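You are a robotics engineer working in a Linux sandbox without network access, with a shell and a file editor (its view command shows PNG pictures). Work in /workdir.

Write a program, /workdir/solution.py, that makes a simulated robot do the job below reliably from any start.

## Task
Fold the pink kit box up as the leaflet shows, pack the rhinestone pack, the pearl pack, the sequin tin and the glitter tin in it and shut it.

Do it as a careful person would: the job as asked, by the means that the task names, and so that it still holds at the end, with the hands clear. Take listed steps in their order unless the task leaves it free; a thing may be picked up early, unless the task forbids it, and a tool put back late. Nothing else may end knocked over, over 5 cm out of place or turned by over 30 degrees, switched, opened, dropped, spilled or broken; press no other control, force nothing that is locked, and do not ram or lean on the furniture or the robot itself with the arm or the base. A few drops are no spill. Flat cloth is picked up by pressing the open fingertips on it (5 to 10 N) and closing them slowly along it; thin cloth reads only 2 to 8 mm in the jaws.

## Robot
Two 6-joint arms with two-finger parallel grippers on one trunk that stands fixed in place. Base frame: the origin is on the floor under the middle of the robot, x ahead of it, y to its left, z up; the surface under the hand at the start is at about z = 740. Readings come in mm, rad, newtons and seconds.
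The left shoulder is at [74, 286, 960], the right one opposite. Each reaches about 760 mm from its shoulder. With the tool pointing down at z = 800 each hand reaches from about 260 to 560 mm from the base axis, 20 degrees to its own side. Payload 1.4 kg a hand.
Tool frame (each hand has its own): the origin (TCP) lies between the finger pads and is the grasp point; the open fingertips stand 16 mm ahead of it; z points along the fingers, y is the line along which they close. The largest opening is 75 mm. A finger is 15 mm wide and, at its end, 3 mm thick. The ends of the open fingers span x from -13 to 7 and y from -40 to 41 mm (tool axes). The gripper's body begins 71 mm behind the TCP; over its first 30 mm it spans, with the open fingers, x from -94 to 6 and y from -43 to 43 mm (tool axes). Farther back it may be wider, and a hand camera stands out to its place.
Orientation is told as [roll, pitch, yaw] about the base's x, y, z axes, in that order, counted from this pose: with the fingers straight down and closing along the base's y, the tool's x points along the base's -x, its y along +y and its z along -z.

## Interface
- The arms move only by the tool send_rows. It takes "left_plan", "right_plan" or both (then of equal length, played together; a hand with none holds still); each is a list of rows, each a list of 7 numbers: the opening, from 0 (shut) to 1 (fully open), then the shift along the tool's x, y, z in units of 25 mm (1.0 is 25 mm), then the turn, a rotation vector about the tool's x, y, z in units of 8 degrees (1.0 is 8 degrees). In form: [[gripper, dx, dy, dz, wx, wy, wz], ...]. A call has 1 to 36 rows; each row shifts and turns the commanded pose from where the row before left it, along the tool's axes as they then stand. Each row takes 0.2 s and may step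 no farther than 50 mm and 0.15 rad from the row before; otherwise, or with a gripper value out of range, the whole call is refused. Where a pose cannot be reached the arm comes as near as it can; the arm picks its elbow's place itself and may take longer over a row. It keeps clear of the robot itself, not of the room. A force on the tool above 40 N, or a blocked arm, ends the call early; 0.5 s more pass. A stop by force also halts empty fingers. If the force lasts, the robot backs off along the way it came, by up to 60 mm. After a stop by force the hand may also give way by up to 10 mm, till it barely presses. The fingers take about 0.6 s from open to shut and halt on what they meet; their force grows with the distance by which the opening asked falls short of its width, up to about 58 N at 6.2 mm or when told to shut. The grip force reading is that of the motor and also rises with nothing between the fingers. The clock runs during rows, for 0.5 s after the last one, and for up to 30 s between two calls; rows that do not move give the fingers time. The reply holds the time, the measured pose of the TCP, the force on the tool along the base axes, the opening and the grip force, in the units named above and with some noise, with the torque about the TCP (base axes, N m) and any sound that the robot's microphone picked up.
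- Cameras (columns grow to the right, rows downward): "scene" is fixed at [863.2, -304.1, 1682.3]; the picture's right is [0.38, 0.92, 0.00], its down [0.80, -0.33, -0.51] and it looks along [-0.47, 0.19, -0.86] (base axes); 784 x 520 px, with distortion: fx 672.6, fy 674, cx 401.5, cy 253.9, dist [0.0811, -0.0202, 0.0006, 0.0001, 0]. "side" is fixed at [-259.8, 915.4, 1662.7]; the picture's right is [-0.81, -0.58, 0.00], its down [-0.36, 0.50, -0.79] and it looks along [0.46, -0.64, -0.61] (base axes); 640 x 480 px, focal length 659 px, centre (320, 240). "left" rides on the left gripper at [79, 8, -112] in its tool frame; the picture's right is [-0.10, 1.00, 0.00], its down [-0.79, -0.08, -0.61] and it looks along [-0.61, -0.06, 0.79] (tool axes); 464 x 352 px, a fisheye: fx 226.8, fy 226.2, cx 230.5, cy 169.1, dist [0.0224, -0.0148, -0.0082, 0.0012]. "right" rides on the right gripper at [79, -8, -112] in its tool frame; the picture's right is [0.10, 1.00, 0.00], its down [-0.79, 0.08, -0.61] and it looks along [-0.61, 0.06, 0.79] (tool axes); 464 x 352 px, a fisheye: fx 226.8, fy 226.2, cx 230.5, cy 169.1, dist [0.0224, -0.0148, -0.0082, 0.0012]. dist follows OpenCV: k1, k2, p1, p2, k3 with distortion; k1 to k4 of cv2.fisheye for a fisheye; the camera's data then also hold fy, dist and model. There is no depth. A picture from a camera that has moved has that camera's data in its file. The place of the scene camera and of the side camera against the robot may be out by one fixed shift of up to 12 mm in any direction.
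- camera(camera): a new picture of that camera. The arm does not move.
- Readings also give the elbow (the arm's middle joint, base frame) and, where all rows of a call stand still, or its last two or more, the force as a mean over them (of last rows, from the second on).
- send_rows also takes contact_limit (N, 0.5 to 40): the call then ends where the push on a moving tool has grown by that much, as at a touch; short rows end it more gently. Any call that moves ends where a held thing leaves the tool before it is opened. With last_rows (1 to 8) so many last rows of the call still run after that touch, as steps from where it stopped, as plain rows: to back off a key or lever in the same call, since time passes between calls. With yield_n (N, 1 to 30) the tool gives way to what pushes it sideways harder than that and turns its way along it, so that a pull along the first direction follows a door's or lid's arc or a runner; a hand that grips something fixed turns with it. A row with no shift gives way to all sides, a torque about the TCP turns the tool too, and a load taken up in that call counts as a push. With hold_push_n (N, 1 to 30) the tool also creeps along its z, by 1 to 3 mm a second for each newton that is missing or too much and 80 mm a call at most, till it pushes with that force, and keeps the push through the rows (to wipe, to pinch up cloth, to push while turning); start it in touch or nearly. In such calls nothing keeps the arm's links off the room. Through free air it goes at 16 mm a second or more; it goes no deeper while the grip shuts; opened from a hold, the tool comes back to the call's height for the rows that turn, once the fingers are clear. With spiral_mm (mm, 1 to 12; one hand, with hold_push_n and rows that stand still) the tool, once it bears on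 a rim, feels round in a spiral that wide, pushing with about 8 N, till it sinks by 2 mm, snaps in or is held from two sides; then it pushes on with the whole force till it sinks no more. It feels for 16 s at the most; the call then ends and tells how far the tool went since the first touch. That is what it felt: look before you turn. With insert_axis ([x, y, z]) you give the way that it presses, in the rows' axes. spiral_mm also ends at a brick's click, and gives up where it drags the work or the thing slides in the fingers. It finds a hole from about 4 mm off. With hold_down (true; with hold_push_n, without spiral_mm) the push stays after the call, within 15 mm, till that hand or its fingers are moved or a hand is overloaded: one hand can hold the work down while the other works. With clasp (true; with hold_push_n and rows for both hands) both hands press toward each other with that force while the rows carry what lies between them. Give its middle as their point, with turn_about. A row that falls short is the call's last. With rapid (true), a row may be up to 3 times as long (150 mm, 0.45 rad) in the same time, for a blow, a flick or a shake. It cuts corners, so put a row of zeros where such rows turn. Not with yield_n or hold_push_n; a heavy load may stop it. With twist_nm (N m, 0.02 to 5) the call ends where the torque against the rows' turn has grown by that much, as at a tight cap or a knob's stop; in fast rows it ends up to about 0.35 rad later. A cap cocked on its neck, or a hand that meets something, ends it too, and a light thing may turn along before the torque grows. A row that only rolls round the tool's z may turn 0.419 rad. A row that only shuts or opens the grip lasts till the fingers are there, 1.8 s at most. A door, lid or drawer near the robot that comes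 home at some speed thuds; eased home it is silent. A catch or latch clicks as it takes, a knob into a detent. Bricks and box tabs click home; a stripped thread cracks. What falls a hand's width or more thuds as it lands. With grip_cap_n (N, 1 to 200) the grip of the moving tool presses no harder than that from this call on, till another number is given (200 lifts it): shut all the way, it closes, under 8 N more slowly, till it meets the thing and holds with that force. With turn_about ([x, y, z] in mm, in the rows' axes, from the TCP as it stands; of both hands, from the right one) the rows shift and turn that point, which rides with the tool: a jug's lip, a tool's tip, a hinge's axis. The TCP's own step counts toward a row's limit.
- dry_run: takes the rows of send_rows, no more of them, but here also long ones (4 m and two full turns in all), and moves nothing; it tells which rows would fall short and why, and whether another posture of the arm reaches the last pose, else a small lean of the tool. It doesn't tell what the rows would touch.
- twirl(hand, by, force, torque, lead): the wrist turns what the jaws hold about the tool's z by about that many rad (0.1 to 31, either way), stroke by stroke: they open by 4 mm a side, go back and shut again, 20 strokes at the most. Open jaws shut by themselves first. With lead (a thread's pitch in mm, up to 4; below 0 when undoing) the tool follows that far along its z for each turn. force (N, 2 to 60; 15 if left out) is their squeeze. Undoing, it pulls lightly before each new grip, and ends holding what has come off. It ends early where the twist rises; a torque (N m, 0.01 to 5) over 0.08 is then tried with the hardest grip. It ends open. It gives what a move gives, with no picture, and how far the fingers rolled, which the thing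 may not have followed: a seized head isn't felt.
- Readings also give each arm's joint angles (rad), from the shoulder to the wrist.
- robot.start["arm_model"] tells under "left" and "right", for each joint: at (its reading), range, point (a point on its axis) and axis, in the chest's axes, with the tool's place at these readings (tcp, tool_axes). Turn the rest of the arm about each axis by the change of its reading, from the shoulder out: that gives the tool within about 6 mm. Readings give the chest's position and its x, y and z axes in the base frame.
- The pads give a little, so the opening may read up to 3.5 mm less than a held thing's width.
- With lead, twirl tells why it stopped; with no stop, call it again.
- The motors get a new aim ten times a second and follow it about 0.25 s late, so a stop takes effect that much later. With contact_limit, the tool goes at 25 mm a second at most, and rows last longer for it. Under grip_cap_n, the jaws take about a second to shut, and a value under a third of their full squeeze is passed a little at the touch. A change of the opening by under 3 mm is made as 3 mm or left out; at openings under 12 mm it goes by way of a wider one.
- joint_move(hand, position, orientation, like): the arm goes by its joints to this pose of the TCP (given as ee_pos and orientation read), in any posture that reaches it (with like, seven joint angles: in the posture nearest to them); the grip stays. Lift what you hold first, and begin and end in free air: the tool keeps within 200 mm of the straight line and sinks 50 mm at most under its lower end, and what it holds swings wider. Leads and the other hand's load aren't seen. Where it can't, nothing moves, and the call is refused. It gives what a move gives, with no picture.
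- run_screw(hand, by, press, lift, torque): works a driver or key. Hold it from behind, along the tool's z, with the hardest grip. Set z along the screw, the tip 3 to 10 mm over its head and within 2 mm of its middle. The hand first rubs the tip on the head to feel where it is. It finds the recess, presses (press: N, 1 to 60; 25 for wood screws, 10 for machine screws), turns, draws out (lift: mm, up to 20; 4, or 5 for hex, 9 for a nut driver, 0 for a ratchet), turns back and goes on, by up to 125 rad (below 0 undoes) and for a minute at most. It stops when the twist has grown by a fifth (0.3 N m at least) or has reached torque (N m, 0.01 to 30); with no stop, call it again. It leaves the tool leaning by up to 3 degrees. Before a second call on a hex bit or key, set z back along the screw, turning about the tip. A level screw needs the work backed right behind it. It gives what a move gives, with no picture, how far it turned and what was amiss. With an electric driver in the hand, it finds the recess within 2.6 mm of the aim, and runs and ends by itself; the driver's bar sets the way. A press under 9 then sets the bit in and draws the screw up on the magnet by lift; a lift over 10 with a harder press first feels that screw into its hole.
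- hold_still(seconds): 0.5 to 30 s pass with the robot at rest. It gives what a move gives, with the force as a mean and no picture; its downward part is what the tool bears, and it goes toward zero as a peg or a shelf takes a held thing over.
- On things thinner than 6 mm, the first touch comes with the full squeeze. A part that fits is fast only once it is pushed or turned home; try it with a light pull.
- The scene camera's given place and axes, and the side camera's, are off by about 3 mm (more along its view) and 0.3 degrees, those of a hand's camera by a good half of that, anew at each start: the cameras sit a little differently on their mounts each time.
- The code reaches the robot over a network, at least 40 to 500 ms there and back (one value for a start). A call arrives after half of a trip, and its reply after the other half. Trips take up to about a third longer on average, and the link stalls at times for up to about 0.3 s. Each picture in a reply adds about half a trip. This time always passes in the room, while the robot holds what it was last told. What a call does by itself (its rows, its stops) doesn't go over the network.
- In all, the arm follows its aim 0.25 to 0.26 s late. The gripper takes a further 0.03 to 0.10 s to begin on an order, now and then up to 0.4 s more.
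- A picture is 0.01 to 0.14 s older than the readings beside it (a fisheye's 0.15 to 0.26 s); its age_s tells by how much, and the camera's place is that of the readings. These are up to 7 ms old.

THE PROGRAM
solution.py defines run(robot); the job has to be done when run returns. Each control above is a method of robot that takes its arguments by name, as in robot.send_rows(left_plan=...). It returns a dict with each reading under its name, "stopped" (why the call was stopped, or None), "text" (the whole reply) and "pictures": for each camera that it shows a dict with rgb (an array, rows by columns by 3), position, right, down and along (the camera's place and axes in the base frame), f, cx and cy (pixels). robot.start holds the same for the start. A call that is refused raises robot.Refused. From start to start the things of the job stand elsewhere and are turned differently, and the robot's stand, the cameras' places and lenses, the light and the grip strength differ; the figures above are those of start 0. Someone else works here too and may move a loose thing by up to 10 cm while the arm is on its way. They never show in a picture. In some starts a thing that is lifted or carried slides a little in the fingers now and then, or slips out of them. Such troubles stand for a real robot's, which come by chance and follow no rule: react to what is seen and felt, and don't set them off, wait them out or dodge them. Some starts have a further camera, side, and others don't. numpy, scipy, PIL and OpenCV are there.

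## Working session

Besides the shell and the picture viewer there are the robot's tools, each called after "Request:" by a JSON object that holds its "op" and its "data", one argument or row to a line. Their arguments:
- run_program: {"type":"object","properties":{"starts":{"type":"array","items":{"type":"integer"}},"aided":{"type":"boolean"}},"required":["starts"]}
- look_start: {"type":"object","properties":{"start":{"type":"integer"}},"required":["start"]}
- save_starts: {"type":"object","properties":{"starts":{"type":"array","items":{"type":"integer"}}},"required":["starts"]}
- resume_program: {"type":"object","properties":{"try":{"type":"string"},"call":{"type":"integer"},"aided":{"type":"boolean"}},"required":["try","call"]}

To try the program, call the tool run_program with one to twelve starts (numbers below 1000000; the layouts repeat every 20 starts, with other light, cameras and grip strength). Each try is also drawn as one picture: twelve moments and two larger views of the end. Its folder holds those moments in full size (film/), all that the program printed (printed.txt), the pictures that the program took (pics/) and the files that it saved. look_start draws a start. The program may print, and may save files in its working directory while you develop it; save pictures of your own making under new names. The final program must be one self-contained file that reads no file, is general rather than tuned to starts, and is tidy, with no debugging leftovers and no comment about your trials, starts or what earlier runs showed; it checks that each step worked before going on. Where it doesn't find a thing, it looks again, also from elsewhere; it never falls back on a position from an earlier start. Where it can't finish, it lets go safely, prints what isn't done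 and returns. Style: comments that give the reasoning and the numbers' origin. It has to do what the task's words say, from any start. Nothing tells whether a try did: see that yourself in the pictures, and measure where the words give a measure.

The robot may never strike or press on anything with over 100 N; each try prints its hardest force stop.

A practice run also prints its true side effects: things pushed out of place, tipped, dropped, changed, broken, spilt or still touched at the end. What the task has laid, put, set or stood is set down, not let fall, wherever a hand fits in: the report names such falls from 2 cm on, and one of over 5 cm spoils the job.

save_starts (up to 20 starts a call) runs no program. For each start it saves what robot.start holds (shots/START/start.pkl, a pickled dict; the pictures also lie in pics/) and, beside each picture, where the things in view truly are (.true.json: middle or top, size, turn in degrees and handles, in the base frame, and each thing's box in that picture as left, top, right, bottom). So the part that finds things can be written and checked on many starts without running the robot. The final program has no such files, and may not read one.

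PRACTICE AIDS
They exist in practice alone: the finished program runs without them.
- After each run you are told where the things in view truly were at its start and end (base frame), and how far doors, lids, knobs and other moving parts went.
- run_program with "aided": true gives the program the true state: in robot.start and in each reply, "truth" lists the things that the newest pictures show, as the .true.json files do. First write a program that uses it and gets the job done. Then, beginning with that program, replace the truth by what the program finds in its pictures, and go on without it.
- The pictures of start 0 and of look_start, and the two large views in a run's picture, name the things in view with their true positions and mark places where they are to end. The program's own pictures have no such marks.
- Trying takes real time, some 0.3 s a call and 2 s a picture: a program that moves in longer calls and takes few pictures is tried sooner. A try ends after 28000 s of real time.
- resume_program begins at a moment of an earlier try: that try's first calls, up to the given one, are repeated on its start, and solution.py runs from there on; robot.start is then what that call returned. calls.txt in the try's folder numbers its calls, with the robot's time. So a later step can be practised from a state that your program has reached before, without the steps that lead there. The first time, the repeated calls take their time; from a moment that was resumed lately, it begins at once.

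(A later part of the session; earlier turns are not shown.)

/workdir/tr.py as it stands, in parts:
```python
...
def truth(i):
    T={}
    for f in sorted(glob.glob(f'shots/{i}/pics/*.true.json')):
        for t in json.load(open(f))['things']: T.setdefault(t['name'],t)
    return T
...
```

```bash
cd /workdir && cat src/11_front*; cat src/13_shut*
```

```text
# ---------------------------------------------------------------- the ears and the front wall

EARS = ["left back ear", "right back ear", "left front ear", "right front ear"]
FRONT = ["front wall", "wall top", "inner wall"]
LOCKED = dict(zip(FRONT, (89.5, 82, 97)))
FRONT_STATES = [LOCKED] + [dict(zip(FRONT, (wall, *rest))) for wall in np.arange(0, 91, 3.0)
                           for rest in ((1, 1), (10, 4), (20, 6), (35, 10), (50, 12), (50, 35), (50, 60))]
# The shut fingers' outline, up to the height of a wall, in tool axes.
FINGERS = np.array([[x, s * (3 + 0.25 * (16 - z)), z] for x_low, z in ((-10, 16), (-13, 10), (-16, 4), (-20, -3), (-25, -9), (-30, -15), (-36, -21))
                    for x in (5, x_low) for s in (1, -1)])


def leans(arm, point, turns, tilts):
    """Tool axes for working at this point, with the turn and the lean of each."""
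    turn, toward, by = grid(turns, np.arange(-90, 91, 30), tilts)
    k, azimuth = (by > 0) | (toward == 0), heading(point - arm.foot)
    return lean(azimuth + 180 + turn[k], azimuth + toward[k], by[k]), turn[k], by[k]


def standing(R, points):
    """The poses in which the shut fingertips, with these axes, stand on these points."""
    corners = np.array([[x, y, 16] for x in (-10, 5) for y in (-3, 3)]) @ np.swapaxes(R, 1, 2)
    weight = np.exp(2 * (corners[..., 2:].min(1, keepdims=True) - corners[..., 2:]))  # the lowest corners count
    return pose(R, points - (corners * weight).sum(1) / weight.sum(1))


def pins(rig, arm, boxes):
    """Ways to pin the blank to the board with the shut fingertips, on the parts that still lie flat."""
    points = app(boxes[0].T, [(u, s * v, 1.5) for s in (1, -1) for u, v in ((0, 175), (-55, 175), (55, 175), (0, 115), (0, 60))])
    points = points[inside(rig.board, points) > 10]
    R, turn, by = leans(arm, boxes[0].T[:3, 3], np.arange(-90, 91, 30), [0, 12, 24, 36, 48])
    i, j = grid(np.arange(len(R)), np.arange(len(points)))
    G = np.stack([standing(R[i], points[j] + z * Z) for z in (60, 8, 0)], 1)
    return rig.ways(arm, G, (0.15 * by + (by / 20) ** 2 + 0.01 * abs(turn))[i], 0, boxes, [], push=16)


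def ear_poses(F, R, follow, angles):
    """The shut fingers against an ear's outer face, 44 mm from its crease F, leaned by follow to point at that face.

    Also how far the fingers overhang their tips. Pushed high up, the side would give way inward and jam the ear on the floor."""
    poses, overhang = [], 0
    for angle in angles:
        along, across = (F[:3, ::2] @ polar(1, angle + more) for more in (0, 90))
        axes = rot(np.cross(across, Z), follow) @ R
        outline = (FINGERS - TIP) @ np.swapaxes(axes, 1, 2)
        tip = F[:3, 3] + 44 * along
        height = np.interp(angle, [0, 55, 90, 130], [8, 22, 22, 11])  # a finger that does not rise drags the ear down
        tip = tip + Z * (LEVEL + height - tip[2] - outline[..., 2].min(1, keepdims=True))
        low = outline[..., 2] - outline[..., 2].min(1, keepdims=True) < 56 - height  # the part that is below the ear's upper edge
        ahead = np.where(low, (tip[:, None] + outline - F[:3, 3]) @ across, -99).max(1)
        poses.append(pose(axes, tip - np.outer(ahead + 1.5, unit(across * [1, 1, 0])) - axes @ TIP))
        ahead = outline @ unit(across * [1, 1, 0])
        overhang += max(0, math.cos(math.radians(angle))) * short(ahead[:, :4].max(1), ahead[:, -4:].max(1) + 5)
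    return np.stack(poses, 1), overhang / 4


def plan_ear(rig, box, name, peak):
    F, pairs = box.crease(name), []
    for arm in rig.arms:
        R, turn, by = leans(arm, F[:3, 3], np.arange(-105, 106, 21), [0, 12, 24, 36])
        i, follow = grid(np.arange(len(R)), [0, 11, 22])
        G, overhang = ear_poses(F, R[i], follow, np.linspace(box.angles[name] - 16, peak, 12))
        G = np.concatenate([shift(58 * Z) @ G[:, :1], G], 1)
        cost = 1.5 * overhang + 0.2 * by[i] + 0.01 * abs(turn[i]) + 500 * short(arm.ik(shift(62 * Z) @ G[:, 6])[1], 0.08)
        if pushers := rig.ways(arm, G, cost, 0, [box, box.folded({PANELS[name][0]: 90})], [overhang, follow], but=[name]):
            pairs += rig.pairs(pushers, pins(rig, rig.other(arm), [box, box.folded({name: 90})]))
    return best(pairs, f"fold the {name}")


def fold_ear(rig, name):
    """An ear that stays under 87 degrees stands in the way of its wall, so it is bent nearly flat against its side."""
    side, bends = PANELS[name][0], 0
    for tried in tries(7, f"the {name} does not stay in"):
        with rig.recovering():
            if tried:
                point = app(rig.box.crease(name), [0, 0, 20])
                rig.look([rig.peer(point, 220 * Z + 60 * rig.box.crease(name)[:3, 0])], any_angle(side, 50, 96), any_angle(name))
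                if rig.box.angles[name] >= 89 - 2 * bends:
                    return
            way = bring(rig, lambda box: plan_ear(rig, box, name, 162 + 3 * bends), good=32)
            arm, holder = way.arm, way.holder.arm
            rig.park(arm)
            rig.travel(holder, way.holder.poses[0], 0)
            holder.to(way.holder.poses[1], 15).to(way.holder.poses[2], 4, -3 * Z).to(push=-16 * Z)
            rig.play()
            rig.travel(arm, way.poses[0], 0)
            arm.to(way.poses[1], 12).to()
            for i, force in enumerate(np.linspace(1.6, 0.4, 11), 2):  # what the crease takes
                arm.to(way.poses[i], 6, force * unit((app(way.poses[i], TIP) - app(way.poses[i - 1], TIP)) * [1, 1, 0]))
                if i == 6:
                    rig.play()
                    if np.linalg.norm(arm.lag()) > 20:  # it has caught on the floor; from a fresh start it gets by
                        break
            else:
                rig.play()
                rig.wait(8)
                rig.box, bends = rig.box.folded({name: 92}), bends + 1
            for G in way.poses[i - 1:min(5, i - 4):-1]:
                arm.to(G, 12, 0 * Z)
            arm.to(shift(62 * Z) @ arm.goal, 15)
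            rig.play()
            rig.release(holder, 0, 60)


def fold_ears(rig):
    for name in EARS:
        fold_ear(rig, name)


def look_at_front(rig):
    """From above the tray, both the outline of the front and the face of its inner wall show."""
    offset = rig.box.T[:3, :3] @ [-60, 50, 260]
    rig.look([rig.peer(app(rig.box.T, [0, -90, 20]), offset)], FRONT_STATES, *[any_angle(name, 50, 96) for name in SIDES])


def along_crease(rig, arm, box, name, path, width, but, **more):
    """Ways to take the inner fingertip across the middle of a crease. Each step of the path: x, z, tilt, opening."""
    flip, roll = grid([1, -1], ROLLS[:5])
    G = np.stack([jaws_at(box.crease(name), 0, flip, roll, tilt, opening, x, z) for x, z, tilt, opening in path], 1)
    return rig.ways(arm, G, 0.4 * abs(roll), width, [box], [flip, roll], but=but, **more)


def plan_raise(rig, box):
    """One hand tips the blank up by a side, about the lid's end, so that a finger of the other gets under the front."""
    sweep = [(135, 75, -50, 0), (135, 26, -50, 0), (95, 26, -50, 0), (55, 32, -50, 0), (22, 42, -45, 0), (-4, 46, -38, 0)]
    pairs = []
    for arm in rig.arms:
        holders = []
        for name in SIDES:
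            angle = min(box.angles[name], 75)
            then = [(rolled(box.T, 349, -7), angle), (np.eye(4), angle), (np.eye(4), 92)]
            holders += side_grips(rig, rig.other(arm), box, name, then, [45, 30, 0])
        workers = along_crease(rig, arm, box, "front wall", sweep, 0, FRONT + EARS[2:])
        pairs += rig.pairs(workers, sorted(holders, key=lambda way: way.score))
    return best(pairs, "raise the front wall")


def raise_front(rig):
    for tried in tries(5, "the front wall does not stay up"):
        with rig.recovering():
            if tried:
                look_at_front(rig)
                if rig.box.angles["front wall"] > 44 - 4 * tried:
                    return
            way = bring(rig, lambda box: plan_raise(rig, box), good=25)
            arm, holder, sweep, hold = way.arm, way.holder.arm, way.poses, way.holder.poses
            inward = rig.box.T[:3, 1]
            rig.park(arm)
            rig.grip(way.holder)
            holder.to(hold[2], 8)
            rig.play()
            rig.travel(arm, sweep[0], 0)
            arm.to(sweep[1], 12).to(sweep[2], 8)
            rig.play()
            holder.to(hold[3], 6).to(push=-14 * Z - 1.5 * inward)
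            rig.play()
            arm.to(sweep[3], 7, 1.5 * inward).to(sweep[4], 8, 2.5 * inward)
            rig.play()
            holder.to(hold[4], 5)
            arm.to(shift(np.clip(holder.lag() @ inward, 0, 15) * inward) @ sweep[5], 6)  # the blank gives way a little
            rig.play()
            rig.wait(6)
            rig.box = rig.box.folded(dict(zip(FRONT, (52, 8, 2))) | {way.holder.choice[0]: 80})
            arm.to(sweep[4], 8, 0 * Z).to(sweep[3], 8).to(sweep[2], 12).to(sweep[0], 15)
            rig.play()
            rig.release(holder, way.holder.width)


# The inner fingertip's way over the front wall and down its inner side, which takes the inner wall along:
# x and z from the crease, tilt, opening, then the push inward and down.
ROLL_OVER = [(-8, 80, -22, 65, 1, 0), (-25, 72, -15, 65, 2, 2), (-34, 56, -10, 65, 2, 4), (-32, 42, -5, 55, 1, 6),
             (-29, 30, 0, 36, 0, 7), (-26, 12, 0, 30, 0, 7), (-16, 6, 0, 19, 0, 4)]


def plan_roll(rig, box):
    """The side that leans out more is held upright, or its ear would stand above the front wall's upper crease."""
    start = min(box.angles["front wall"], 70) - 14
    entry = [(*polar(130, start + 8), -50, 0)] + [(*polar(80, angle), np.clip(angle - 92, -54, -22), 0) for angle in np.linspace(start, 96, 5)]
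    path = entry + [step[:4] for step in ROLL_OVER] + [(-3.5, 85, 0, 35)]
    side, pairs = min(SIDES, key=box.angles.get), []
    for arm in rig.arms:
        workers = along_crease(rig, arm, box, "front wall", path, 45, FRONT + EARS[2:] + ["base"], push=10)
        pairs += rig.pairs(workers, side_grips(rig, rig.other(arm), box, side, [(np.eye(4), 89)], [45, 30, 0]))
    return best(pairs, "roll the inner wall over")


def straighten(rig, name):
    """Bending an ear pushes its side out. Pushed upright, the side comes back to the best angle that it has had."""
    def plan(box):
        return best([way for arm in rig.arms for way in side_grips(rig, arm, box, name, [(np.eye(4), 93)], [0, 30, -30])], f"grip the {name}")

    way = bring(rig, plan)
    rig.park(rig.other(way.arm))
    rig.grip(way)
    way.arm.to(way.poses[2], 5).to(push=-12 * Z)
    rig.play()
    rig.wait(4)
    rig.box = rig.box.folded({name: 80})
    rig.release(way.arm, way.width)


class Roll:
    """One hand rolls the inner wall over the ears and takes its tabs into the slots, while the other holds a side."""

    def __init__(self, rig):
        self.rig, self.way = rig, bring(rig, lambda box: plan_roll(rig, box))
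        self.arm, self.holder, self.F = self.way.arm, self.way.holder, rig.box.crease("front wall")

    def hold(self):
        self.rig.grip(self.holder)
        self.holder.arm.to(self.holder.poses[2], 5).to(push=-12 * Z)
        self.rig.play()

    def move(self, x, z, tilt, width, inward, down, step=6, rows=1, **options):
        """The inner wall slips from the fingers as it snaps round, which the robot reports with a stop."""
        with contextlib.suppress(Slipped):
            self.holder.arm.to(self.holder.poses[2], 5, -12 * Z)
            self.arm.to(jaws_at(self.F, 0, *self.way.choice, tilt, width, x, z), step, -inward * self.F[:3, 0] - down * Z, width, rows)
            self.rig.play(**options)

    def over(self):
        rig, arm, more = self.rig, self.arm, 0
        rig.park(arm)
        self.hold()
        rig.travel(arm, self.way.poses[0], 0)
        for G in self.way.poses[1:6]:
            arm.to(G, 8)
        for x, z, tilt, width, inward, down in ROLL_OVER:
            self.move(x, z, tilt, width, inward, down + more, rows=4)
            while arm.lag()[2] > 6 and down + more < 20:
                more += 3
                self.move(x, z, tilt, width, inward, down + more)
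        self.move(-3.5, 6, 0, 0, 0, 3, step=3, rows=3)
        rig.wait(2)
        rig.box = rig.box.folded(LOCKED | dict.fromkeys(SIDES + EARS[2:], 89))

    def seat(self):
        """The tabs stand just above their slots. A light grip that slides down both walls takes them in, each with a click."""
        rig, arm = self.rig, self.arm
        for squeeze in (10, 7, 10, 14):
            if rig.clicks >= 2:
                break
            self.move(-10.5, 14, 0, 14, 0, 0, rows=3)
            self.move(-10.5, 38, 0, 14, 0, 0)
            self.move(-3.5, 38, 0, 0, 0, 0, rows=8, grip_cap_n=squeeze)
            self.move(-3.5, 22, 0, 0, 0, min(29, 5 + 1.2 * arm.squeeze), step=3)  # two pads at friction 0.6
            rig.wait(1)
            arm.to(push=0 * Z)
        arm.to(grip=30, rows=3)
        rig.play(grip_cap_n=200)
        rig.release(arm, 30, 60)
        rig.release(self.holder.arm, self.holder.width)


def lock_front(rig):
    """Unlocked, the front wall springs back by 30 degrees or more."""
    for tried in tries(5, "the front wall does not lock"):
        with rig.recovering():
            if tried:
                look_at_front(rig)
                angles = rig.box.angles
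                if angles["front wall"] > 82 and angles["wall top"] + angles["inner wall"] > 150:
                    rig.box = rig.box.folded(LOCKED | dict.fromkeys(SIDES + EARS[2:], 89.5))
                    return
            if rig.box.angles["front wall"] < 28:
                raise_front(rig)
            if rig.box.angles[free := max(SIDES, key=rig.box.angles.get)] < 77 or tried:
                straighten(rig, free)
            roll = Roll(rig)
            roll.over()
            roll.seat()


# ---------------------------------------------------------------- shutting

LID_FLAPS = ["lid flap", "left lid wing", "right lid wing"]
LID = carried("back wall")
TRAY = [name for name in NAMES if name not in LID]
LID_STATES = [{"back wall": wall, "lid": lid} for wall, lid in zip(*grid(np.arange(0, 91, 6.0), np.arange(0, 97, 6.0)))]
WALL, LID_LENGTH, BOX_LENGTH = 53, 163.5, 173


def behind_lid(angle, radius):
    """x and z, from the back wall's crease, of a fingertip behind the lid. Up to 90 degrees the wall turns, then the lid."""
    if angle <= 90:
        return polar(radius + WALL, angle) + polar(5, angle - 90)
    return polar(radius, angle) + [4 * math.sin(math.radians(angle)), WALL - 1.5 * math.cos(math.radians(angle))]


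def straddle(ajar):
    """The open jaws with the inner fingertip on the lid and the outer one behind the back wall, 12 mm below its top."""
    outer, along = np.array([3.5, WALL - 12]), polar(1, 180 - ajar)
    p = polar(1.5, 90 - ajar) + [0, WALL] - outer
    p = p + along * (math.sqrt((p @ along) ** 2 - p @ p + 75 ** 2) - p @ along)
    return *(outer + p), heading(-p), 75


def on_flap(ajar, flap):
    """x and z, from the front wall's crease, of the shut fingertips on the flap's face, 27 mm down it."""
    return (polar(LID_LENGTH, ajar) + polar(27, ajar - flap) + polar(1.5, ajar - flap + 90)) + [2.5 - BOX_LENGTH, WALL - 1.5]


def lid_path():
    """In under the lid's end, up behind it and down with it, the fingers leaning so that only their tips touch."""
    path = [(255, 130, -52, 0), (250, 22, -52, 0), (195, 22, -52, 0), (180, 40, -52, 0)]
    path += [(*behind_lid(angle, np.interp(angle, [90, 136], [120, 58])), np.interp(angle, [45, 80, 110, 142], [-52, -42, -42, -28]), 0)
             for angle in range(22, 143, 6)]
    return path + [(*behind_lid(142, 58), tilt, 75) for tilt in (-28, -44)] + [straddle(ajar) for ajar in (36, 32, 26, 20, 16, 12, 0)]


def tuck_path(flap):
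    """The flap is pushed in past the front wall by its face; its edge would stick on a finger."""
    points = ([on_flap(32, flap) + [28, 25]] + [on_flap(32, angle) for angle in np.linspace(flap - 15, 110, 6)]
              + [on_flap(ajar, 110) for ajar in (26, 20, 16, 12)] + [on_flap(12, 110) + [50, 15]])
    return [(*point, -35, 0) for point in points]


def front_grips(rig, arm, box):
    """Ways to tip the tray up by its front wall, and then to hook a fingertip over that wall, clear of the lid's flap."""
    F, (flip, roll) = box.crease("front wall"), grid([1, -1], ROLLS)
    grip, hook = jaws_at(F, 0, flip, roll, 0, 0, -3.5, 30), jaws_at(F, 0, flip, roll, -35, 10, -5, 55)
    G = np.stack([grip @ shift(-45 * Z), grip, rolled(box.T, -88, 13) @ grip, shift(18 * Z) @ hook, hook], 1)
    return rig.ways(arm, G, 0.2 * abs(roll), 28, [box], [], but=FRONT + EARS[2:] + ["base"], push=15)


def plan_shut(rig, box):
    """The arm on the lid's side brings the lid over. The other one holds the tray and then tucks the flap in."""
    arm = min(rig.arms, key=lambda arm: np.linalg.norm(arm.foot - app(box.T, [0, 300, 0])))
    other = rig.other(arm)
    way = best(along_crease(rig, arm, box, "back wall", lid_path(), 0, NAMES, push=6), "bring the lid over")
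    holder = best(front_grips(rig, other, box), "hold the tray")
    tucker = best(along_crease(rig, other, box, "front wall", tuck_path(box.angles["lid flap"]), 0, NAMES), "tuck the flap in")
    clear = min(rig.mutual(arm, way.q[:-6], 75, holder.q[-1], 10).min(), rig.mutual(arm, way.q[-5:-1], 75, tucker.q[-5:-1], 0).min())
    if clear < 5:
        raise Failed("the arms would meet over the lid")
    return way._replace(score=0.5 * (way.score + holder.score + tucker.score) + 0.4 * short(clear, 30), holder=holder)


def bring_lid_over(rig, way):
    """Leaves the lid some 36 degrees ajar, held down by the inner fingertip, with the outer one behind the back wall."""
    arm, holder, hold = way.arm, way.holder.arm, way.holder.poses
    flat = app(rig.box.frames()["lid"], [0, 303, 0])[2] < LEVEL + 42
    rig.park(arm)
    if flat:
        rig.grip(way.holder)
        holder.to(hold[2], 4)
        rig.play()
    rig.travel(arm, way.poses[0], 0, floor=900)
    arm.to(way.poses[1], 15).to(way.poses[2], 10)
    rig.play()
    if flat:
        holder.to(hold[1], 4).to(grip=24, rows=3).to(hold[0], 15)
        rig.play()
    else:
        rig.travel(holder, hold[0], 24)
    rig.look([rig.view(holder.hand)], only=TRAY)  # the tray shifts as it is put down
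    hold, F = best(front_grips(rig, holder, rig.box), "hold the tray").poses, rig.box.crease("back wall")
    holder.to(hold[3], 15, grip=10).to(hold[4], 4, -3 * Z).to(push=-15 * Z)
    rig.play()
    for x, z, tilt, width in lid_path()[3:-6]:
        arm.to(jaws_at(F, 0, *way.choice, tilt, width, x, z), 12 if width == 0 else 8, grip=width, rows=1 if width == 0 else 5)
    rig.box = rig.box.folded({"back wall": 90, "lid": 51})
    rig.play()
    away = -rig.box.T[:3, 1]
    holder.to(push=0 * Z).to(shift(15 * away + 10 * Z) @ hold[4], 8).to(shift(60 * away + 30 * Z) @ hold[4], 20, grip=0)
    holder.to(shift(90 * away + 70 * Z) @ hold[4], 15)
    rig.play()


def tuck(rig, way):
    """The flap is held in, past upright, until its edge is below the front wall's top; then it rubs down that wall."""
    arm, tucker = way.arm, rig.other(way.arm)
    F = rig.box.crease("back wall")
    lid = [jaws_at(F, 0, *way.choice, tilt, width, x, z) for x, z, tilt, width in lid_path()[-6:]]
    arm.touch = app(inv(lid[0]), app(F, [straddle(32)[0], 0, straddle(32)[1]]))
    arm.to(lid[0], 4, -2 * Z)
    rig.play()
    rig.box = rig.box.folded({"lid": 54})
    rig.look([rig.view(tucker.hand)], any_angle("lid", 44, 64), any_angle("lid flap", 40, 90))
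    push = best(along_crease(rig, tucker, rig.box, "front wall", tuck_path(rig.box.angles["lid flap"]), 0, NAMES), "tuck the flap in").poses
    inward = rig.box.T[:3, 1]
    tucker.to(push[0], 12).to(push[1], 6)
    for G, force in zip(push[2:7], (0, 1.5, 2.5, 3.5, 4)):
        tucker.to(G, 4, force * inward)
    rig.play()
    for G, beside in zip(lid[1:], push[7:-1]):
        arm.to(G, 4, -4 * Z, rows=5)
        tucker.to(beside, 4, rows=5)
        rig.play()
    tucker.to(push[-1], 8, 0 * Z)
    rig.play()
    arm.to(lid[-1], 3, -12 * Z)
    rig.play()
    rig.wait(8)
    arm.to(push=0 * Z).to(shift(70 * Z + 5 * inward) @ arm.goal, 8).to(shift(40 * Z + 90 * inward) @ arm.goal, 20)
    rig.box = rig.box.folded({"back wall": 89, "lid": 92, "lid flap": 86})
    rig.play()


def is_shut(box):
    return box.angles["back wall"] > 80 and box.angles["back wall"] + box.angles["lid"] > 174


def shut(rig):
    for tried in tries(4, "the lid does not stay shut"):
        with rig.recovering():
            rig.park(*rig.arms)
            rig.look([], LID_STATES)
            if tried:
                offset = rig.box.T[:3, :3] @ [-60, -130, 230]
                rig.look([rig.peer(app(rig.box.T, [0, -50, 50]), offset)], LID_STATES)
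                if is_shut(rig.box):
                    return
            way = bring(rig, lambda box: plan_shut(rig, box))
            bring_lid_over(rig, way)
            tuck(rig, way)


# ---------------------------------------------------------------- the job

STEPS = ([("finding the blank", get_ready), ("the sides", raise_sides), ("the ears", fold_ears),
          ("the front wall", raise_front), ("the inner wall", lock_front)]
         + [(f"the {name}", functools.partial(raise_flap, name=name)) for name in LID_FLAPS]
         + [(f"packing the {thing.name}", functools.partial(pack, name=thing.name)) for thing in kit()]
         + [("shutting the lid", shut)])


def run(robot):
    rig = Rig(robot)
    for i, (what, step) in enumerate(STEPS):
        try:
            step(rig)
        except Failed as trouble:
            rig.let_go()
            print(f"Gave up: {trouble}. Not done: {', '.join(what for what, _ in STEPS[i:])}.")
            break
        print("Done:", what)
    with contextlib.suppress(Failed):
        rig.park(*rig.arms)
```

```bash
cd /workdir && cat devw.py; cat ed.py; cat tab.py; cat p1.py | head -60; ls runs | tail -30
```

```text
# ================================================================ development wrapper
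import sys, pickle, base64, traceback, time, copy
class Log:
    calls = 0; clock = 0.0; truth = {}; looks = []; n = 0; off = np.eye(4); rows = []; marks = 0; keys = {'clock', 'stopped', 'text', 'pictures', 'truth', 'chest position', 'chest axes'}
_print = print
def say(*x):
    with open('log.txt', 'a') as f: _print(f"[{Log.calls} {Log.clock:.0f}s]", *x, file=f)
    if str(x[0]).startswith(('GAVE', 'CRASH', 'ALL')): _print(f"[{Log.calls} {Log.clock:.0f}s]", *x)
if __name__ != '__main__': print = say
def sh(n): return ''.join(w[0] for w in n.split()) if n != 'lid' else 'lid'
_call = Rig.call
def _logged(self, control, **k):
    Log.calls += 1
    try: r = _call(self, control, **k)
    except self.robot.Refused as e:
        say('REFUSED', control, str(e)[:160]); raise
    Log.clock = r.get('clock', Log.clock)
    for t in r.get('truth') or []: Log.truth[t['name']] = dict(t, call=Log.calls)
    if r.get('stopped'): say('STOP', str(r['stopped'])[:170], '@', '<'.join(f.name for f in traceback.extract_stack()[-3:-7:-1]))
    if control == 'send_rows' and not r.get('stopped') and max(np.linalg.norm(a.lag()) * (not a.queue) for a in self.arms) > 20:
        say('LAG', *[a.lag().round() for a in self.arms], '<'.join(f.name for f in traceback.extract_stack()[-3:-6:-1]), r['text'][:200] if 'reach' in r['text'] else '')
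    for key in r:
        if key not in Log.keys and any(w in key.lower() for w in ('sound', 'hear', 'click')): say(key, str(r[key])[:100])
    if control != 'camera': Log.rows.append((Log.calls, control, [f.name for f in traceback.extract_stack()[-2:-7:-1]], r['clock'],
                     [dict(pose=a.pose, goal=a.goal, w=a.width, g=a.squeeze, push=a.sent[1], f=r[a.hand + '_force'], motors=a.motors, way=a.way) for a in self.arms]))
    return r
Rig.call = _logged
def true_angles(since=0):
    return {n: Log.truth['pink kit box ' + n]['now'] for n in NAMES if 'now' in Log.truth.get('pink kit box ' + n, {}) and Log.truth['pink kit box ' + n]['call'] >= since}
def true_T():
    t = Log.truth.get('pink kit box'); return None if t is None else pose(rot(Z, t['yaw']), t['centre'][:2] + [LEVEL])
def pack_view(v): return dict({k: x for k, x in v.__dict__.items() if k not in ('rgb', 'smooth')}, jpg=cv2.imencode('.jpg', v.rgb[..., ::-1], [1, 96, cv2.IMWRITE_JPEG_SAMPLING_FACTOR, cv2.IMWRITE_JPEG_SAMPLING_FACTOR_444])[1])
def keep(**d):
    with open('looks.pkl', 'ab') as f: pickle.dump(dict(d, call=Log.calls, truth=dict(Log.truth), off=Log.off), f)
_view = Rig.view; Log.views = []
def view_(self, c):
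    v = _view(self, c); v.name = c; v.call = Log.calls; Log.views.append(v); return v
Rig.view = view_
_look = Rig.look
def look_(self, views=(), *doubts, **k):
    before = self.box; c0 = min([Log.calls] + [v.call for v in views]); n = len(Log.views)
    try: return _look(self, views, *doubts, **k)
    finally:
        named = list(dict.fromkeys(x for ch in doubts for x in ch[0])); ta = true_angles(c0); T = true_T(); Log.n += 1
        keep(kind='look', n=Log.n, views=[pack_view(v) for v in list(views) + Log.views[n:]], before=(before.T, before.angles), after=(self.box.T, self.box.angles), doubts=doubts, k=k)
        Log.views.clear(); who = traceback.extract_stack()[-2].name
        if who != 'calibrate':
            s = f'L{Log.n} {who[:7]} ({self.box.T[0,3]:.0f},{self.box.T[1,3]:.0f},{heading(self.box.T[:3,0]):.0f})'
            if T is not None:
                D = inv(Log.off @ T) @ self.box.T; s += f' e({D[0,3]:.0f},{D[1,3]:.0f},{heading(D[:3,0]):.0f})'
                if Log.truth['pink kit box'].get('tilt', 0) > 1: s += f" TILT{Log.truth['pink kit box']['tilt']}"
            s += ''.join(f' {sh(x)}={self.box.angles[x]:.0f}/{ta.get(x, -1):.0f}' for x in named)
            s += ''.join(f' ({sh(x)} {self.box.angles[x]:.0f}/{a:.0f})' for x, a in ta.items() if x not in named and abs(a - self.box.angles[x]) > 7)
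            say(s)
Rig.look = look_
_find = Thing.find
def find_(self, views, board, box):
    ok = _find(self, views, board, box); t = Log.truth.get(self.name); who = traceback.extract_stack()[-2].name
    keep(kind='find', name=self.name, views=[pack_view(v) for v in views], board=board, before=(box.T, box.angles), T=self.T, ok=ok)
    if who not in ('find_blank', 'bring') or not ok:
        say('find', self.name[:5], who[:6], 'NO' if not ok else f'{self.T[:3,3].round()}' + ('' if not t else f" e{(self.T[:3,3]-app(Log.off,t['centre'])).round()} {(heading(self.T[:3,0])-t['yaw']+90)%180-90:.0f}"))
    return ok
Thing.find = find_
_shoot = shoot
def shoot(rig, arm):
    n = len(arm.shots); was = arm.pose; _shoot(rig, arm); v = Log.views[-1]
    keep(kind='shot', views=[pack_view(v)], before=(rig.box.T, rig.box.angles), ok=len(arm.shots) > n)
    Log.cal = getattr(Log, 'cal', '') + (' %.0f' % gap(was, arm.shots[-1][2])[0] if len(arm.shots) > n else ' x')
_fold = Pinch.fold
def fold_(p, *a):
    a0 = p.angle; c = Log.calls; _fold(p, *a)
    g = [round(r[4][p.arm.side < 0]['g']) for r in Log.rows if r[0] > c]
    say(f' pinch {sh(p.name)} {p.arm.hand[0]} y{p.y:.0f} f{p.flip} r{p.roll} t{p.top}: {a0:.0f}>{p.angle:.0f} g', ','.join(map(str, g[:-1])))
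Pinch.fold = fold_
_drag, _bring = drag, bring
def drag(rig, T): say('drag to (%d,%d,%d)' % (*T[:2, 3], heading(T[:3, 0]))); _drag(rig, T)
def bring(rig, plan, *a, **k):
    w = _bring(rig, plan, *a, **k); f = traceback.extract_stack()[-2].name
    if f != 'raise_flap': say(f' plan {f}: {w.arm.hand[0]} {w.score:.0f}', *[c if isinstance(c, str) else round(c) for c in w.choice], *(w.holder.choice if w.holder else ''))
    return w
def state(rig):
    return dict(arms=[a.__dict__ for a in rig.arms], things=[t.__dict__ for t in rig.things], box=(rig.box.T, rig.box.angles), board=rig.board, eyes=rig.eyes,
                more={k: v for k, v in rig.__dict__.items() if k not in ('robot', 'arms', 'left', 'right', 'things', 'box', 'board', 'eyes')}, off=Log.off, calls=Log.calls, n=Log.n)
def mark(rig, name):
    if rig.box: pickle.dump(dict(state(rig), name=name), open(f'ck_{Log.calls}.pkl', 'wb'))
    say('MARK', name, 'true:', ' '.join(f'{sh(n)}{a:.0f}' for n, a in true_angles().items() if a > 2))
def restore(robot, c):
    rig = Rig.__new__(Rig); rig.robot = robot; rig.arms = rig.left, rig.right = Arm.__new__(Arm), Arm.__new__(Arm); rig.things = kit(); rig.clicks = 0
    for o, d in zip(list(rig.arms) + rig.things, c['arms'] + c['things']): o.__dict__.update(d)
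    rig.box = Box(*c['box']); rig.board = c['board']; rig.eyes = c['eyes']; rig.__dict__.update(c['more']); Log.off = c['off']; Log.calls = c['calls']; Log.n = c['n']
    return rig
CK = None; UNTIL = None; EXTRA = None
def run(robot):
    c = CK and min((pickle.loads(base64.b64decode(x)) for x in CK), key=lambda c: sum(np.abs(d['motors'] - np.array(robot.start[d['hand'] + '_joint angles'])[JOINTS]).sum() for d in c['arms'])); rig = restore(robot, c) if c else Rig(robot)
    for t in robot.start.get('truth') or []: Log.truth[t['name']] = dict(t, call=0)
    names = [w for w, _ in STEPS]
    try:
        if EXTRA: return EXTRA(rig)
        for what, step in STEPS[names.index(c['name']) if c else 0:]:
            if what != names[0]: mark(rig, what)
            if what == UNTIL: break
            step(rig)
            if what == names[0]:
                if true_T() is not None: Log.off = shift(rig.box.T[:3, 3] - true_T()[:3, 3])
                say('cal', Log.cal, 'off', Log.off[:2, 3].round(), list(rig.eyes))
        else: say('ALL DONE')
    except Failed as trouble:
        say('GAVE UP', trouble); rig.let_go()
    except Exception:
        say('CRASH ' + ' '.join(f'{f.name}:{f.lineno}' for f in traceback.extract_tb(sys.exc_info()[2])) + ' ' + traceback.format_exc().split(chr(10))[-2])
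    finally:
        pickle.dump(Log.rows, open('rows.pkl', 'wb'))
    with contextlib.suppress(Exception): rig.park(*rig.arms)
    with contextlib.suppress(Exception): rig.fixed_views(); mark(rig, 'end')
def sub(f,a,b,n=1):
    import glob;f=glob.glob(f'/workdir/src/{f}*.py')[0] if not f.endswith('.py') else f
    s=open(f).read();assert s.count(a)>=1,(f,a);assert n==0 or s.count(a)==1,('many',f,a);open(f,'w').write(s.replace(a,b))
def tab(rig, *what, arm=None):
    rig.view('scene'); a = true_angles(); fresh = true_angles(Log.calls)
    f, w, i = (a.get(n, 0) for n in FRONT); p = polar(53, f) + polar(7, f + w) + polar(53.5, f + w + i); s = ''
    if arm:
        F = Box(Log.off @ true_T()).crease('front wall'); t = app(inv(F) @ arm.pose, np.array([[-2.5, arm.width / 2, 16], [-2.5, -arm.width / 2, 16]])); t = t[t[:, 0].argmin()]
        s = f'tip({t[0]:.0f},{t[2]:.0f}) w{arm.width:.1f} g{arm.squeeze:.0f}'
    say(*what, f'{f:.1f} {w:.1f} {i:.1f}{"" if "inner wall" in fresh else "?"} tab({p[0]:.1f},{p[1]:.1f})', s, 'S', *[f'{a.get(n, 0):.0f}' for n in SIDES + EARS[2:]])
exec(open('lk.py').read())
import pickle
def restore(c):
    rig = Rig.__new__(Rig); rig.arms = rig.left, rig.right = Arm.__new__(Arm), Arm.__new__(Arm); rig.things = kit(); rig.clicks=0
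    for o, d in zip(list(rig.arms) + rig.things, c['arms'] + c['things']): o.__dict__.update(d)
    rig.box = Box(*c['box']); rig.board = c['board']; rig.eyes = c['eyes']; return rig
def plan_press(rig, box, way, y=0):
    arm, helper = way.arm, way.holder.arm
    F = box.crease("front wall")
    G = jaws_at(F, y, *way.choice, 0, 0, -3.5, 22)[None]
    held = way._replace(score=0, poses=G, q=arm.ik(G)[0], width=10)
    points = app(box.T, [(u, -82, 56) for u in (-68, -55, -42, 42, 55, 68)])
    R, turn, by = leans(helper, points.mean(0), np.arange(-120, 121, 30), [0, 12, 24, 36, 48])
    i, j = grid(np.arange(len(R)), np.arange(len(points)))
    G = np.stack([standing(R[i], points[j] + z * Z) for z in (40, 10, 0)], 1)
    ways = rig.ways(helper, G, (0.15 * by + (by / 20) ** 2 + 0.01 * abs(turn))[i], 0, [box], [by[i], turn[i], j], push=25)
    return rig.pairs([held], ways)
if __name__=='__main__':
  for f in ['050_start31/ck_452','050_start26/ck_544','050_start33/ck_448','049_start1/ck_522','050_start24/ck_475']:
    rig=restore(pickle.load(open(f'runs/{f}.pkl','rb')))
    site=choose_site(rig,lambda b:plan_roll(rig,b))[1]
    if site is not None: rig.box=Box(site,rig.box.angles)
    way=plan_roll(rig,rig.box);box=rig.box.folded(LOCKED|dict.fromkeys(SIDES+EARS[2:],89.5))
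    for y in (0,-30,30):
        p=plan_press(rig,box,way,y)
        print(f,way.arm.hand,way.choice,y,[(round(x.score),x.holder.choice,rig.mutual(x.arm,x.q[0],10,x.holder.q[-1],0).round()) for x in p])
043_start5
043_start6
044_start10
045_start10
046_start0
046_start1
046_start10
046_start3
047_start0
047_start1
047_start10
047_start3
048_start0
049_start0
049_start1
049_start10
049_start3
050_start24
050_start26
050_start31
050_start33
051_start31
052_start26
053_start33
054_start33
055_start33
056_start33
057_start33
058_start33
059_start33
```

```bash
cd /workdir && cat tr.py | head -30; cat mock2.py; cat > q1.py <<'E'
from tr import *
import numpy as np
for i in range(20):
    t=truth(i)
    s=f'{i:2d} '
    T={x['name']:x for x in t} if isinstance(t,list) else t
    b=T['pink kit box']; s+=f"box({b['centre'][0]:.0f},{b['centre'][1]:.0f},{b['yaw']:.0f}) "
    for n in ['rhinestone pack','pearl pack','sequin tin','glitter tin']:
        if n in T:
            c=T[n]['centre']; s+=f"| {n[:2]} ({c[0]:.0f},{c[1]:.0f},{c[2]:.0f}) d{np.hypot(c[0]-60,c[1]+300):.0f} t{T[n].get('tilt',0):.0f} "
    print(s)
E
python3 q1.py
```

```text
import json,glob,pickle
def truth(i):
    T={}
    for f in sorted(glob.glob(f'shots/{i}/pics/*.true.json')):
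        for t in json.load(open(f))['things']: T.setdefault(t['name'],t)
    return T
def start(i): return pickle.load(open(f'shots/{i}/start.pkl','rb'))
"""Kinematic dry run of src/: looks are no-ops, the arms follow perfectly.  usage: mock2.py starts [seed]"""
import sys,glob,os,time,io,contextlib,traceback
os.environ['OMP_NUM_THREADS']=os.environ['OPENBLAS_NUM_THREADS']='1'
exec(compile(''.join(open(f).read() for f in sorted(glob.glob('src/*.py'))),'final.py','exec'))
open('final.py','w').write(''.join(open(f).read() for f in sorted(glob.glob('src/*.py'))))
from tr import *
V=os.environ.get('V');seed=int(sys.argv[2]) if len(sys.argv)>2 else 0
class Robot:
    class Refused(Exception): pass
    def __init__(s,n): s.start=start(n);s.last=dict(s.start);s.t=0;s.pics=0;s.worst={}
    def reply(s): return s.last|dict(stopped=None,text='')
    def send_rows(s,**k):
        s.t+=.8
        for a in s.rig.arms:
            if (p:=k.get(a.hand+'_plan')):
                assert 1<=len(p)<=36 and np.isfinite(p).all()
                s.last[a.hand+'_joint angles']=list(np.insert(a.sent[0]-a.backlash*a.way,2,0));s.last[a.hand+'_width']=75*p[-1][0] or 40*(sys._getframe(3).f_code.co_name=='pick');s.last[a.hand+'_grasp_force']=10;n=len(p)
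                want=a.nominal(np.clip(a.sent[0]+(LAG-a.backlash)*a.way+a.give(*a.sent[:2]),a.limits[:,0]+.02,a.limits[:,1]-.02))
                if gap(a.command,want)[0]>2: note('CLIPPED',a.hand,np.round(gap(a.command,want),2),sys._getframe(3).f_code.co_name)
        s.t+=.2*n;L,R=s.rig.arms;c=s.rig.mutual(L,L.sent[0],L.sent[2],R.sent[0],R.sent[2])
        if c<8: note('CLOSE',round(c),sys._getframe(3).f_code.co_name)
        return s.reply()
    def hold_still(s,seconds): s.t+=seconds+.3;return s.reply()
def note(*x): print(*x)
def get_ready(rig):
    T=truth(N);b=T['pink kit box'];bd=T['teal project board'];rig.robot.rig=rig;rng=np.random.default_rng(seed*100+N)
    M=shift(np.r_[rng.uniform(-12,12,2),0]*(seed>0))
    rig.box=Box(M@pose(rot(Z,b['yaw']),b['centre'][:2]+[750.5]));rig.board=M@pose(rot(Z,(bd['yaw']+180)%180-90),bd['centre'][:2]+[750.5])
    for a in rig.arms: a.set_errors(ERROR_MEAN+ERROR_SPREAD*rng.normal(size=36)*.6*(seed>0))
    for t in rig.things: t.T=M@pose(rot(Z,T[t.name]['yaw']),T[t.name]['centre'])
    rig.park(*rig.arms)
def view(rig,c): rig.robot.pics+=1;rig.robot.t+=.8*(c not in rig.eyes)+.4
def look(rig,views=(),*d,only=None): rig.fixed_views();return []
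Rig.view,Rig.look=view,look;Thing.find=lambda *a:True
_drag,_bring,_fold,_near=drag,bring,Pinch.fold,draw_nearer
def draw_nearer(rig,t):
    T=t.T;_near(rig,t);a=min(rig.arms,key=lambda a:a.goal[2,3]);t.T=T.copy();t.T[:2,3]=app(a.goal,TIP)[:2];print('near',a.hand[0],t.T[:2,3].round(),end=' ')
def drag(rig,T): print('drag(%d,%d,%d)'%(*T[:2,3],heading(T[:3,0])),end=' ');_drag(rig,T)
def bring(rig,plan,*a,**k):
    w=_bring(rig,plan,*a,**k);f=sys._getframe(1).f_code.co_name
    if f!='raise_flap' or V: print(f'{f[:5]}:{w.arm.hand[0]}{w.score:.0f}'+(f'/{w.choice[0]:.0f}' if 'ear' in f else ''),end=' ')
    return w
def fold(p,*a): print(p.arm.hand[0]+'%.0f'%plan_pinch(p.rig,p.rig.box,p.name).score,end=' ');_fold(p,*a)
Pinch.fold=fold;STEPS=STEPS[:int(os.environ.get('U',99))];STEPS[0]=(STEPS[0][0],get_ready)
for N in (range(20) if sys.argv[1]=='all' else map(int,sys.argv[1].split(','))):
    r=Robot(N);out=io.StringIO();t0=time.time()
    try:
        with contextlib.redirect_stdout(out): run(r)
    except Exception: print(''.join(traceback.format_exc().split('\n',3)[3:])[-1100:])
    L=[l.split('Done:')[0] if 'Done:' in l else l for l in out.getvalue().split('\n')];L=[l for i,l in enumerate(L) if l and l not in L[:i]]
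    print(N,f'[{r.t:.0f}s {r.pics}p cpu {time.time()-t0:.0f}]','| '.join(L)[:int(os.environ.get('W',700))],flush=True)
 0 box(410,119,3) | rh (325,-286,758) d265 t0 | pe (462,-312,758) d402 t0 | se (332,-145,758) d313 t0 | gl (333,-395,755) d289 t16 
 1 box(434,218,-1) | rh (310,-183,758) d276 t0 | pe (413,-173,758) d375 t0 | se (552,-68,758) d544 t0 | gl (405,-14,758) d448 t0 
 2 box(435,95,1) | rh (433,-180,758) d392 t0 | pe (596,-248,758) d539 t0 | se (570,-108,758) d545 t0 | gl (520,-332,758) d461 t0 
 3 box(329,206,1) | rh (293,-128,758) d290 t0 | pe (479,-104,758) d463 t0 | se (368,-44,758) d400 t0 | gl (402,-238,756) d348 t20 
 4 box(312,225,45) | rh (590,157,758) d700 t0 | pe (670,80,758) d719 t0 | se (559,-159,756) d519 t20 | gl (682,-35,756) d676 t20 
 5 box(430,196,0) | rh (417,-246,757) d361 t15 | pe (565,-83,758) d550 t0 | se (501,-235,758) d446 t0 | gl (291,-110,758) d299 t0 
 6 box(440,167,0) | rh (596,-144,758) d558 t0 | pe (475,-93,758) d464 t0 | se (582,-37,758) d585 t0 | gl (300,-36,758) d357 t0 
 7 box(339,39,0) | rh (278,-278,758) d219 t0 | pe (355,-290,758) d295 t0 | se (456,-175,758) d415 t0 | gl (327,-390,758) d282 t0 
 8 box(379,113,-8) | rh (365,-150,758) d340 t0 | pe (541,-336,758) d482 t0 | se (435,-390,755) d386 t16 | gl (250,-241,758) d199 t0 
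 9 box(380,204,0) | rh (255,-89,758) d287 t0 | pe (447,-211,758) d397 t0 | se (256,-172,758) d234 t0 | gl (374,-170,758) d340 t0 
10 box(385,65,-1) | rh (365,-179,758) d328 t0 | pe (265,-118,758) d274 t0 | se (279,-210,758) d237 t0 | gl (260,-299,758) d200 t0 
11 box(324,164,0) | rh (209,-123,758) d231 t0 | pe (244,-227,758) d198 t0 | se (465,-60,758) d471 t0 | gl (196,-34,758) d299 t0 
12 box(326,94,0) | rh (318,-343,758) d262 t0 | pe (212,-263,758) d156 t0 | se (458,-101,758) d445 t0 | gl (403,-201,758) d357 t0 
13 box(482,85,-1) | rh (495,-371,754) d441 t13 | pe (601,-332,758) d542 t0 | se (356,-104,758) d355 t0 | gl (622,-206,758) d570 t0 
14 box(322,184,0) | rh (266,-251,758) d212 t0 | pe (352,-157,758) d325 t0 | se (262,-146,758) d254 t0 | gl (480,-151,758) d446 t0 
15 box(384,194,0) | rh (464,-261,755) d406 t11 | pe (342,-219,758) d293 t0 | se (516,-17,758) d537 t0 | gl (284,-95,758) d304 t0 
16 box(446,139,-3) | rh (332,-138,758) d317 t0 | pe (547,-125,758) d517 t0 | se (463,-104,758) d448 t0 | gl (320,-41,758) d367 t0 
17 box(430,88,0) | rh (417,-209,758) d368 t0 | pe (392,-367,755) d339 t10 | se (514,-203,758) d464 t0 | gl (295,-295,758) d235 t0 
18 box(393,225,-7) | rh (261,-136,758) d259 t0 | pe (508,-223,758) d455 t0 | se (293,-289,758) d233 t0 | gl (487,-20,758) d511 t0 
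19 box(422,193,0) | rh (378,-250,757) d322 t14 | pe (481,-218,758) d429 t0 | se (400,-75,758) d408 t0 | gl (290,-150,758) d275 t0 
```

```bash
cd /workdir && grep -n "MARK\|find \|drag\|plan\|GAVE\|letting\|STOP" runs/050_start24/log.txt | sed -n '/packing the rhinestone/,$p' | head -70; echo; grep -n "MARK\|find \|drag\|plan\|GAVE\|letting\|STOP" runs/049_start1/log.txt | sed -n '/packing the rhinestone/,$p' | head -50
```

```text
121:[945 2184s] MARK packing the rhinestone pack true: fw90 wt78 iw101 lf58 ls89 lfe90 lbe97 llw88 rs89 rfe90 rbe89 rlw92
123:[948 2191s] find rhine find_t [581. 151. 758.] e[-2.  0. -0.] 1
124:[948 2191s]  plan pack: l 6
125:[951 2199s] find rhine pick [584. 153. 758.] e[ 1.  2. -0.] -1
127:[960 2220s] find rhine pack [382. 100. 761.] e[ 0.  1. -0.] -1
129:[963 2227s] find rhine find_t [382. 100. 761.] e[-0.  1. -0.] 2
130:[963 2227s]  plan pack: l -2
131:[966 2234s] find rhine pick [382. 100. 761.] e[-1.  1. -0.] -1
133:[975 2251s] find rhine pack [392.  92. 761.] e[-0.  0. -0.] -0
134:[975 2251s] MARK packing the pearl pack true: fw90 wt78 iw101 lf58 ls89 lfe90 lbe97 llw88 rs89 rfe90 rbe89 rlw92
136:[978 2258s] find pearl find_t [660.  74. 758.] e[-2. -0. -0.] -2
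138:[983 2280s] find pearl find_t [581. 105. 758.] e[-2. -0. -0.] -1
139:[983 2280s]  plan pack: l 10
140:[986 2289s] find pearl pick [583. 101. 758.] e[-0. -4. -0.] -1
142:[995 2310s] find pearl pack [332.  62. 761.] e[-3.  0. -0.] 3
144:[998 2316s] find pearl find_t [333.  63. 761.] e[-2.  1. -0.] 3
145:[998 2316s]  plan pack: r 3
146:[1001 2325s] find pearl pick [332.  63. 761.] e[-2.  1. -0.] 2
148:[1010 2342s] find pearl pack [344.  44. 761.] e[-1. -1. -0.] 2
149:[1010 2342s] MARK packing the sequin tin true: fw90 wt78 iw101 lf58 ls89 lfe90 lbe92 llw88 rs89 rfe90 rbe89 rlw92
151:[1013 2349s] find sequi find_t [ 550. -165.  754.] e[-2.  1. -2.] -59
152:[1013 2349s]  plan pack: r 12
153:[1016 2358s] find sequi pick [ 637. -222.  749.] e[ 1. -3. -0.] 88
154:[1019 2364s] find sequi pick [ 642. -221.  749.] e[ 7. -2. -0.] 87
156:[1028 2384s] find sequi pack [381.   4. 761.] e[-0. -1. -0.] -48
157:[1028 2384s] MARK packing the glitter tin true: fw90 wt78 iw101 lf58 ls88 lfe90 lbe92 llw88 rs89 rfe90 rbe89 rlw92
159:[1031 2392s] find glitt find_t [675. -43. 755.] e[-0. -1. -1.] -27
161:[1036 2419s] find glitt find_t [676. -45. 755.] e[-0. -1.  0.] -58
162:[1036 2419s] letting go: no arm can pack the glitter tin
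164:[1038 2419s] find glitt find_t [676. -45. 755.] e[-0. -1.  0.] -42
166:[1043 2451s] find glitt find_t [676. -48. 754.] e[-1. -0. -1.] -38
167:[1043 2451s] letting go: no arm can pack the glitter tin
169:[1045 2451s] find glitt find_t [676. -48. 754.] e[-1. -0. -1.] -40
171:[1050 2486s] find glitt find_t [678. -50. 754.] e[-1. -0. -0.] 11
172:[1050 2486s] letting go: no arm can pack the glitter tin
174:[1052 2486s] find glitt find_t [678. -50. 754.] e[-1. -0. -0.] -35
176:[1057 2519s] find glitt find_t [693. -72. 749.] e[-2.  0.  0.] -47
177:[1057 2519s] letting go: no arm can pack the glitter tin
179:[1059 2519s] find glitt find_t [693. -72. 749.] e[-2.  0.  0.] -48
181:[1064 2550s] find glitt find_t [656. -80. 749.] e[-2.  1.  0.] 15
182:[1064 2550s] letting go: no arm can pack the glitter tin
184:[1066 2550s] find glitt find_t [656. -80. 750.] e[-2.  1.  1.] 15
186:[1071 2579s] find glitt find_t [ 656. -102.  749.] e[-2.  1. -0.] -23
187:[1071 2579s] letting go: no arm can pack the glitter tin
188:[1071 2579s] GAVE UP the glitter tin is not packed
189:[1073 2579s] MARK end true: fw90 wt78 iw101 lf58 ls88 lfe90 lbe92 llw88 rs89 rfe90 rbe89 rlw92

117:[902 1926s] MARK packing the rhinestone pack true: fw90 wt82 iw98 lf63 ls89 lfe90 lbe95 llw92 rs89 rfe90 rbe94 rlw91
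119:[905 1933s] find rhine find_t [ 318. -192.  758.] e[2. 1. 0.] -1
120:[905 1933s]  plan pack: r 1
121:[908 1940s] find rhine pick [ 315. -192.  758.] e[-1.  1. -0.] 1
123:[917 1958s] find rhine pack [341.  58. 761.] e[ 1.  0. -0.] 1
124:[917 1958s] MARK packing the pearl pack true: fw90 wt82 iw98 lf63 ls89 lfe90 lbe95 llw92 rs89 rfe90 rbe94 rlw91
126:[920 1965s] find pearl find_t [ 419. -182.  758.] e[ 0.  1. -0.] -1
127:[920 1965s]  plan pack: r 5
128:[923 1972s] find pearl pick [ 417. -181.  758.] e[-1.  2. -0.] 1
130:[932 1994s] find pearl pack [328. 126. 761.] e[-2.  3. -0.] 4
131:[932 1994s] MARK packing the sequin tin true: fw90 wt82 iw98 lf63 ls89 lfe90 lbe95 llw92 rs89 rfe90 rbe94 rlw91
133:[935 2000s] find sequi find_t [557. -78. 758.] e[-1. -0. -0.] -41
134:[935 2000s]  plan pack: r 11
135:[938 2006s] find sequi pick [556. -77. 758.] e[-2.  1. -0.] -42
137:[947 2028s] find sequi pack [401.  67. 760.] e[ 1. -0. -1.] 18
138:[947 2028s] MARK packing the glitter tin true: fw90 wt82 iw98 lf63 ls89 lfe90 lbe95 llw92 rs89 rfe90 rbe94 rlw91
140:[950 2034s] find glitt find_t NO
141:[955 2040s] find glitt find_t [409. -21. 758.] e[-1.  3.  0.] -25
142:[955 2040s]  plan pack: l 4
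143:[959 2052s] find glitt pick [411. -24. 758.] e[ 1.  0. -0.] 8
145:[968 2069s] find glitt pack [383. 140. 761.] e[ 0. -1. -0.] -37
146:[968 2069s] MARK shutting the lid true: fw90 wt82 iw98 lf63 ls89 lfe90 lbe95 llw92 rs89 rfe90 rbe94 rlw91
149:[973 2074s] drag to (407,58,0)
150:[981 2091s] L89 drag (403,61,-0) e(0,-0,-0)
151:[981 2091s]  plan shut: l 7 1 -20
157:[1022 2193s] MARK end true: fw90 wt82 iw98 bw89 lid94 lf86 ls90 lfe90 lbe90 llw91 rs90 rfe90 rbe90 rlw90
```

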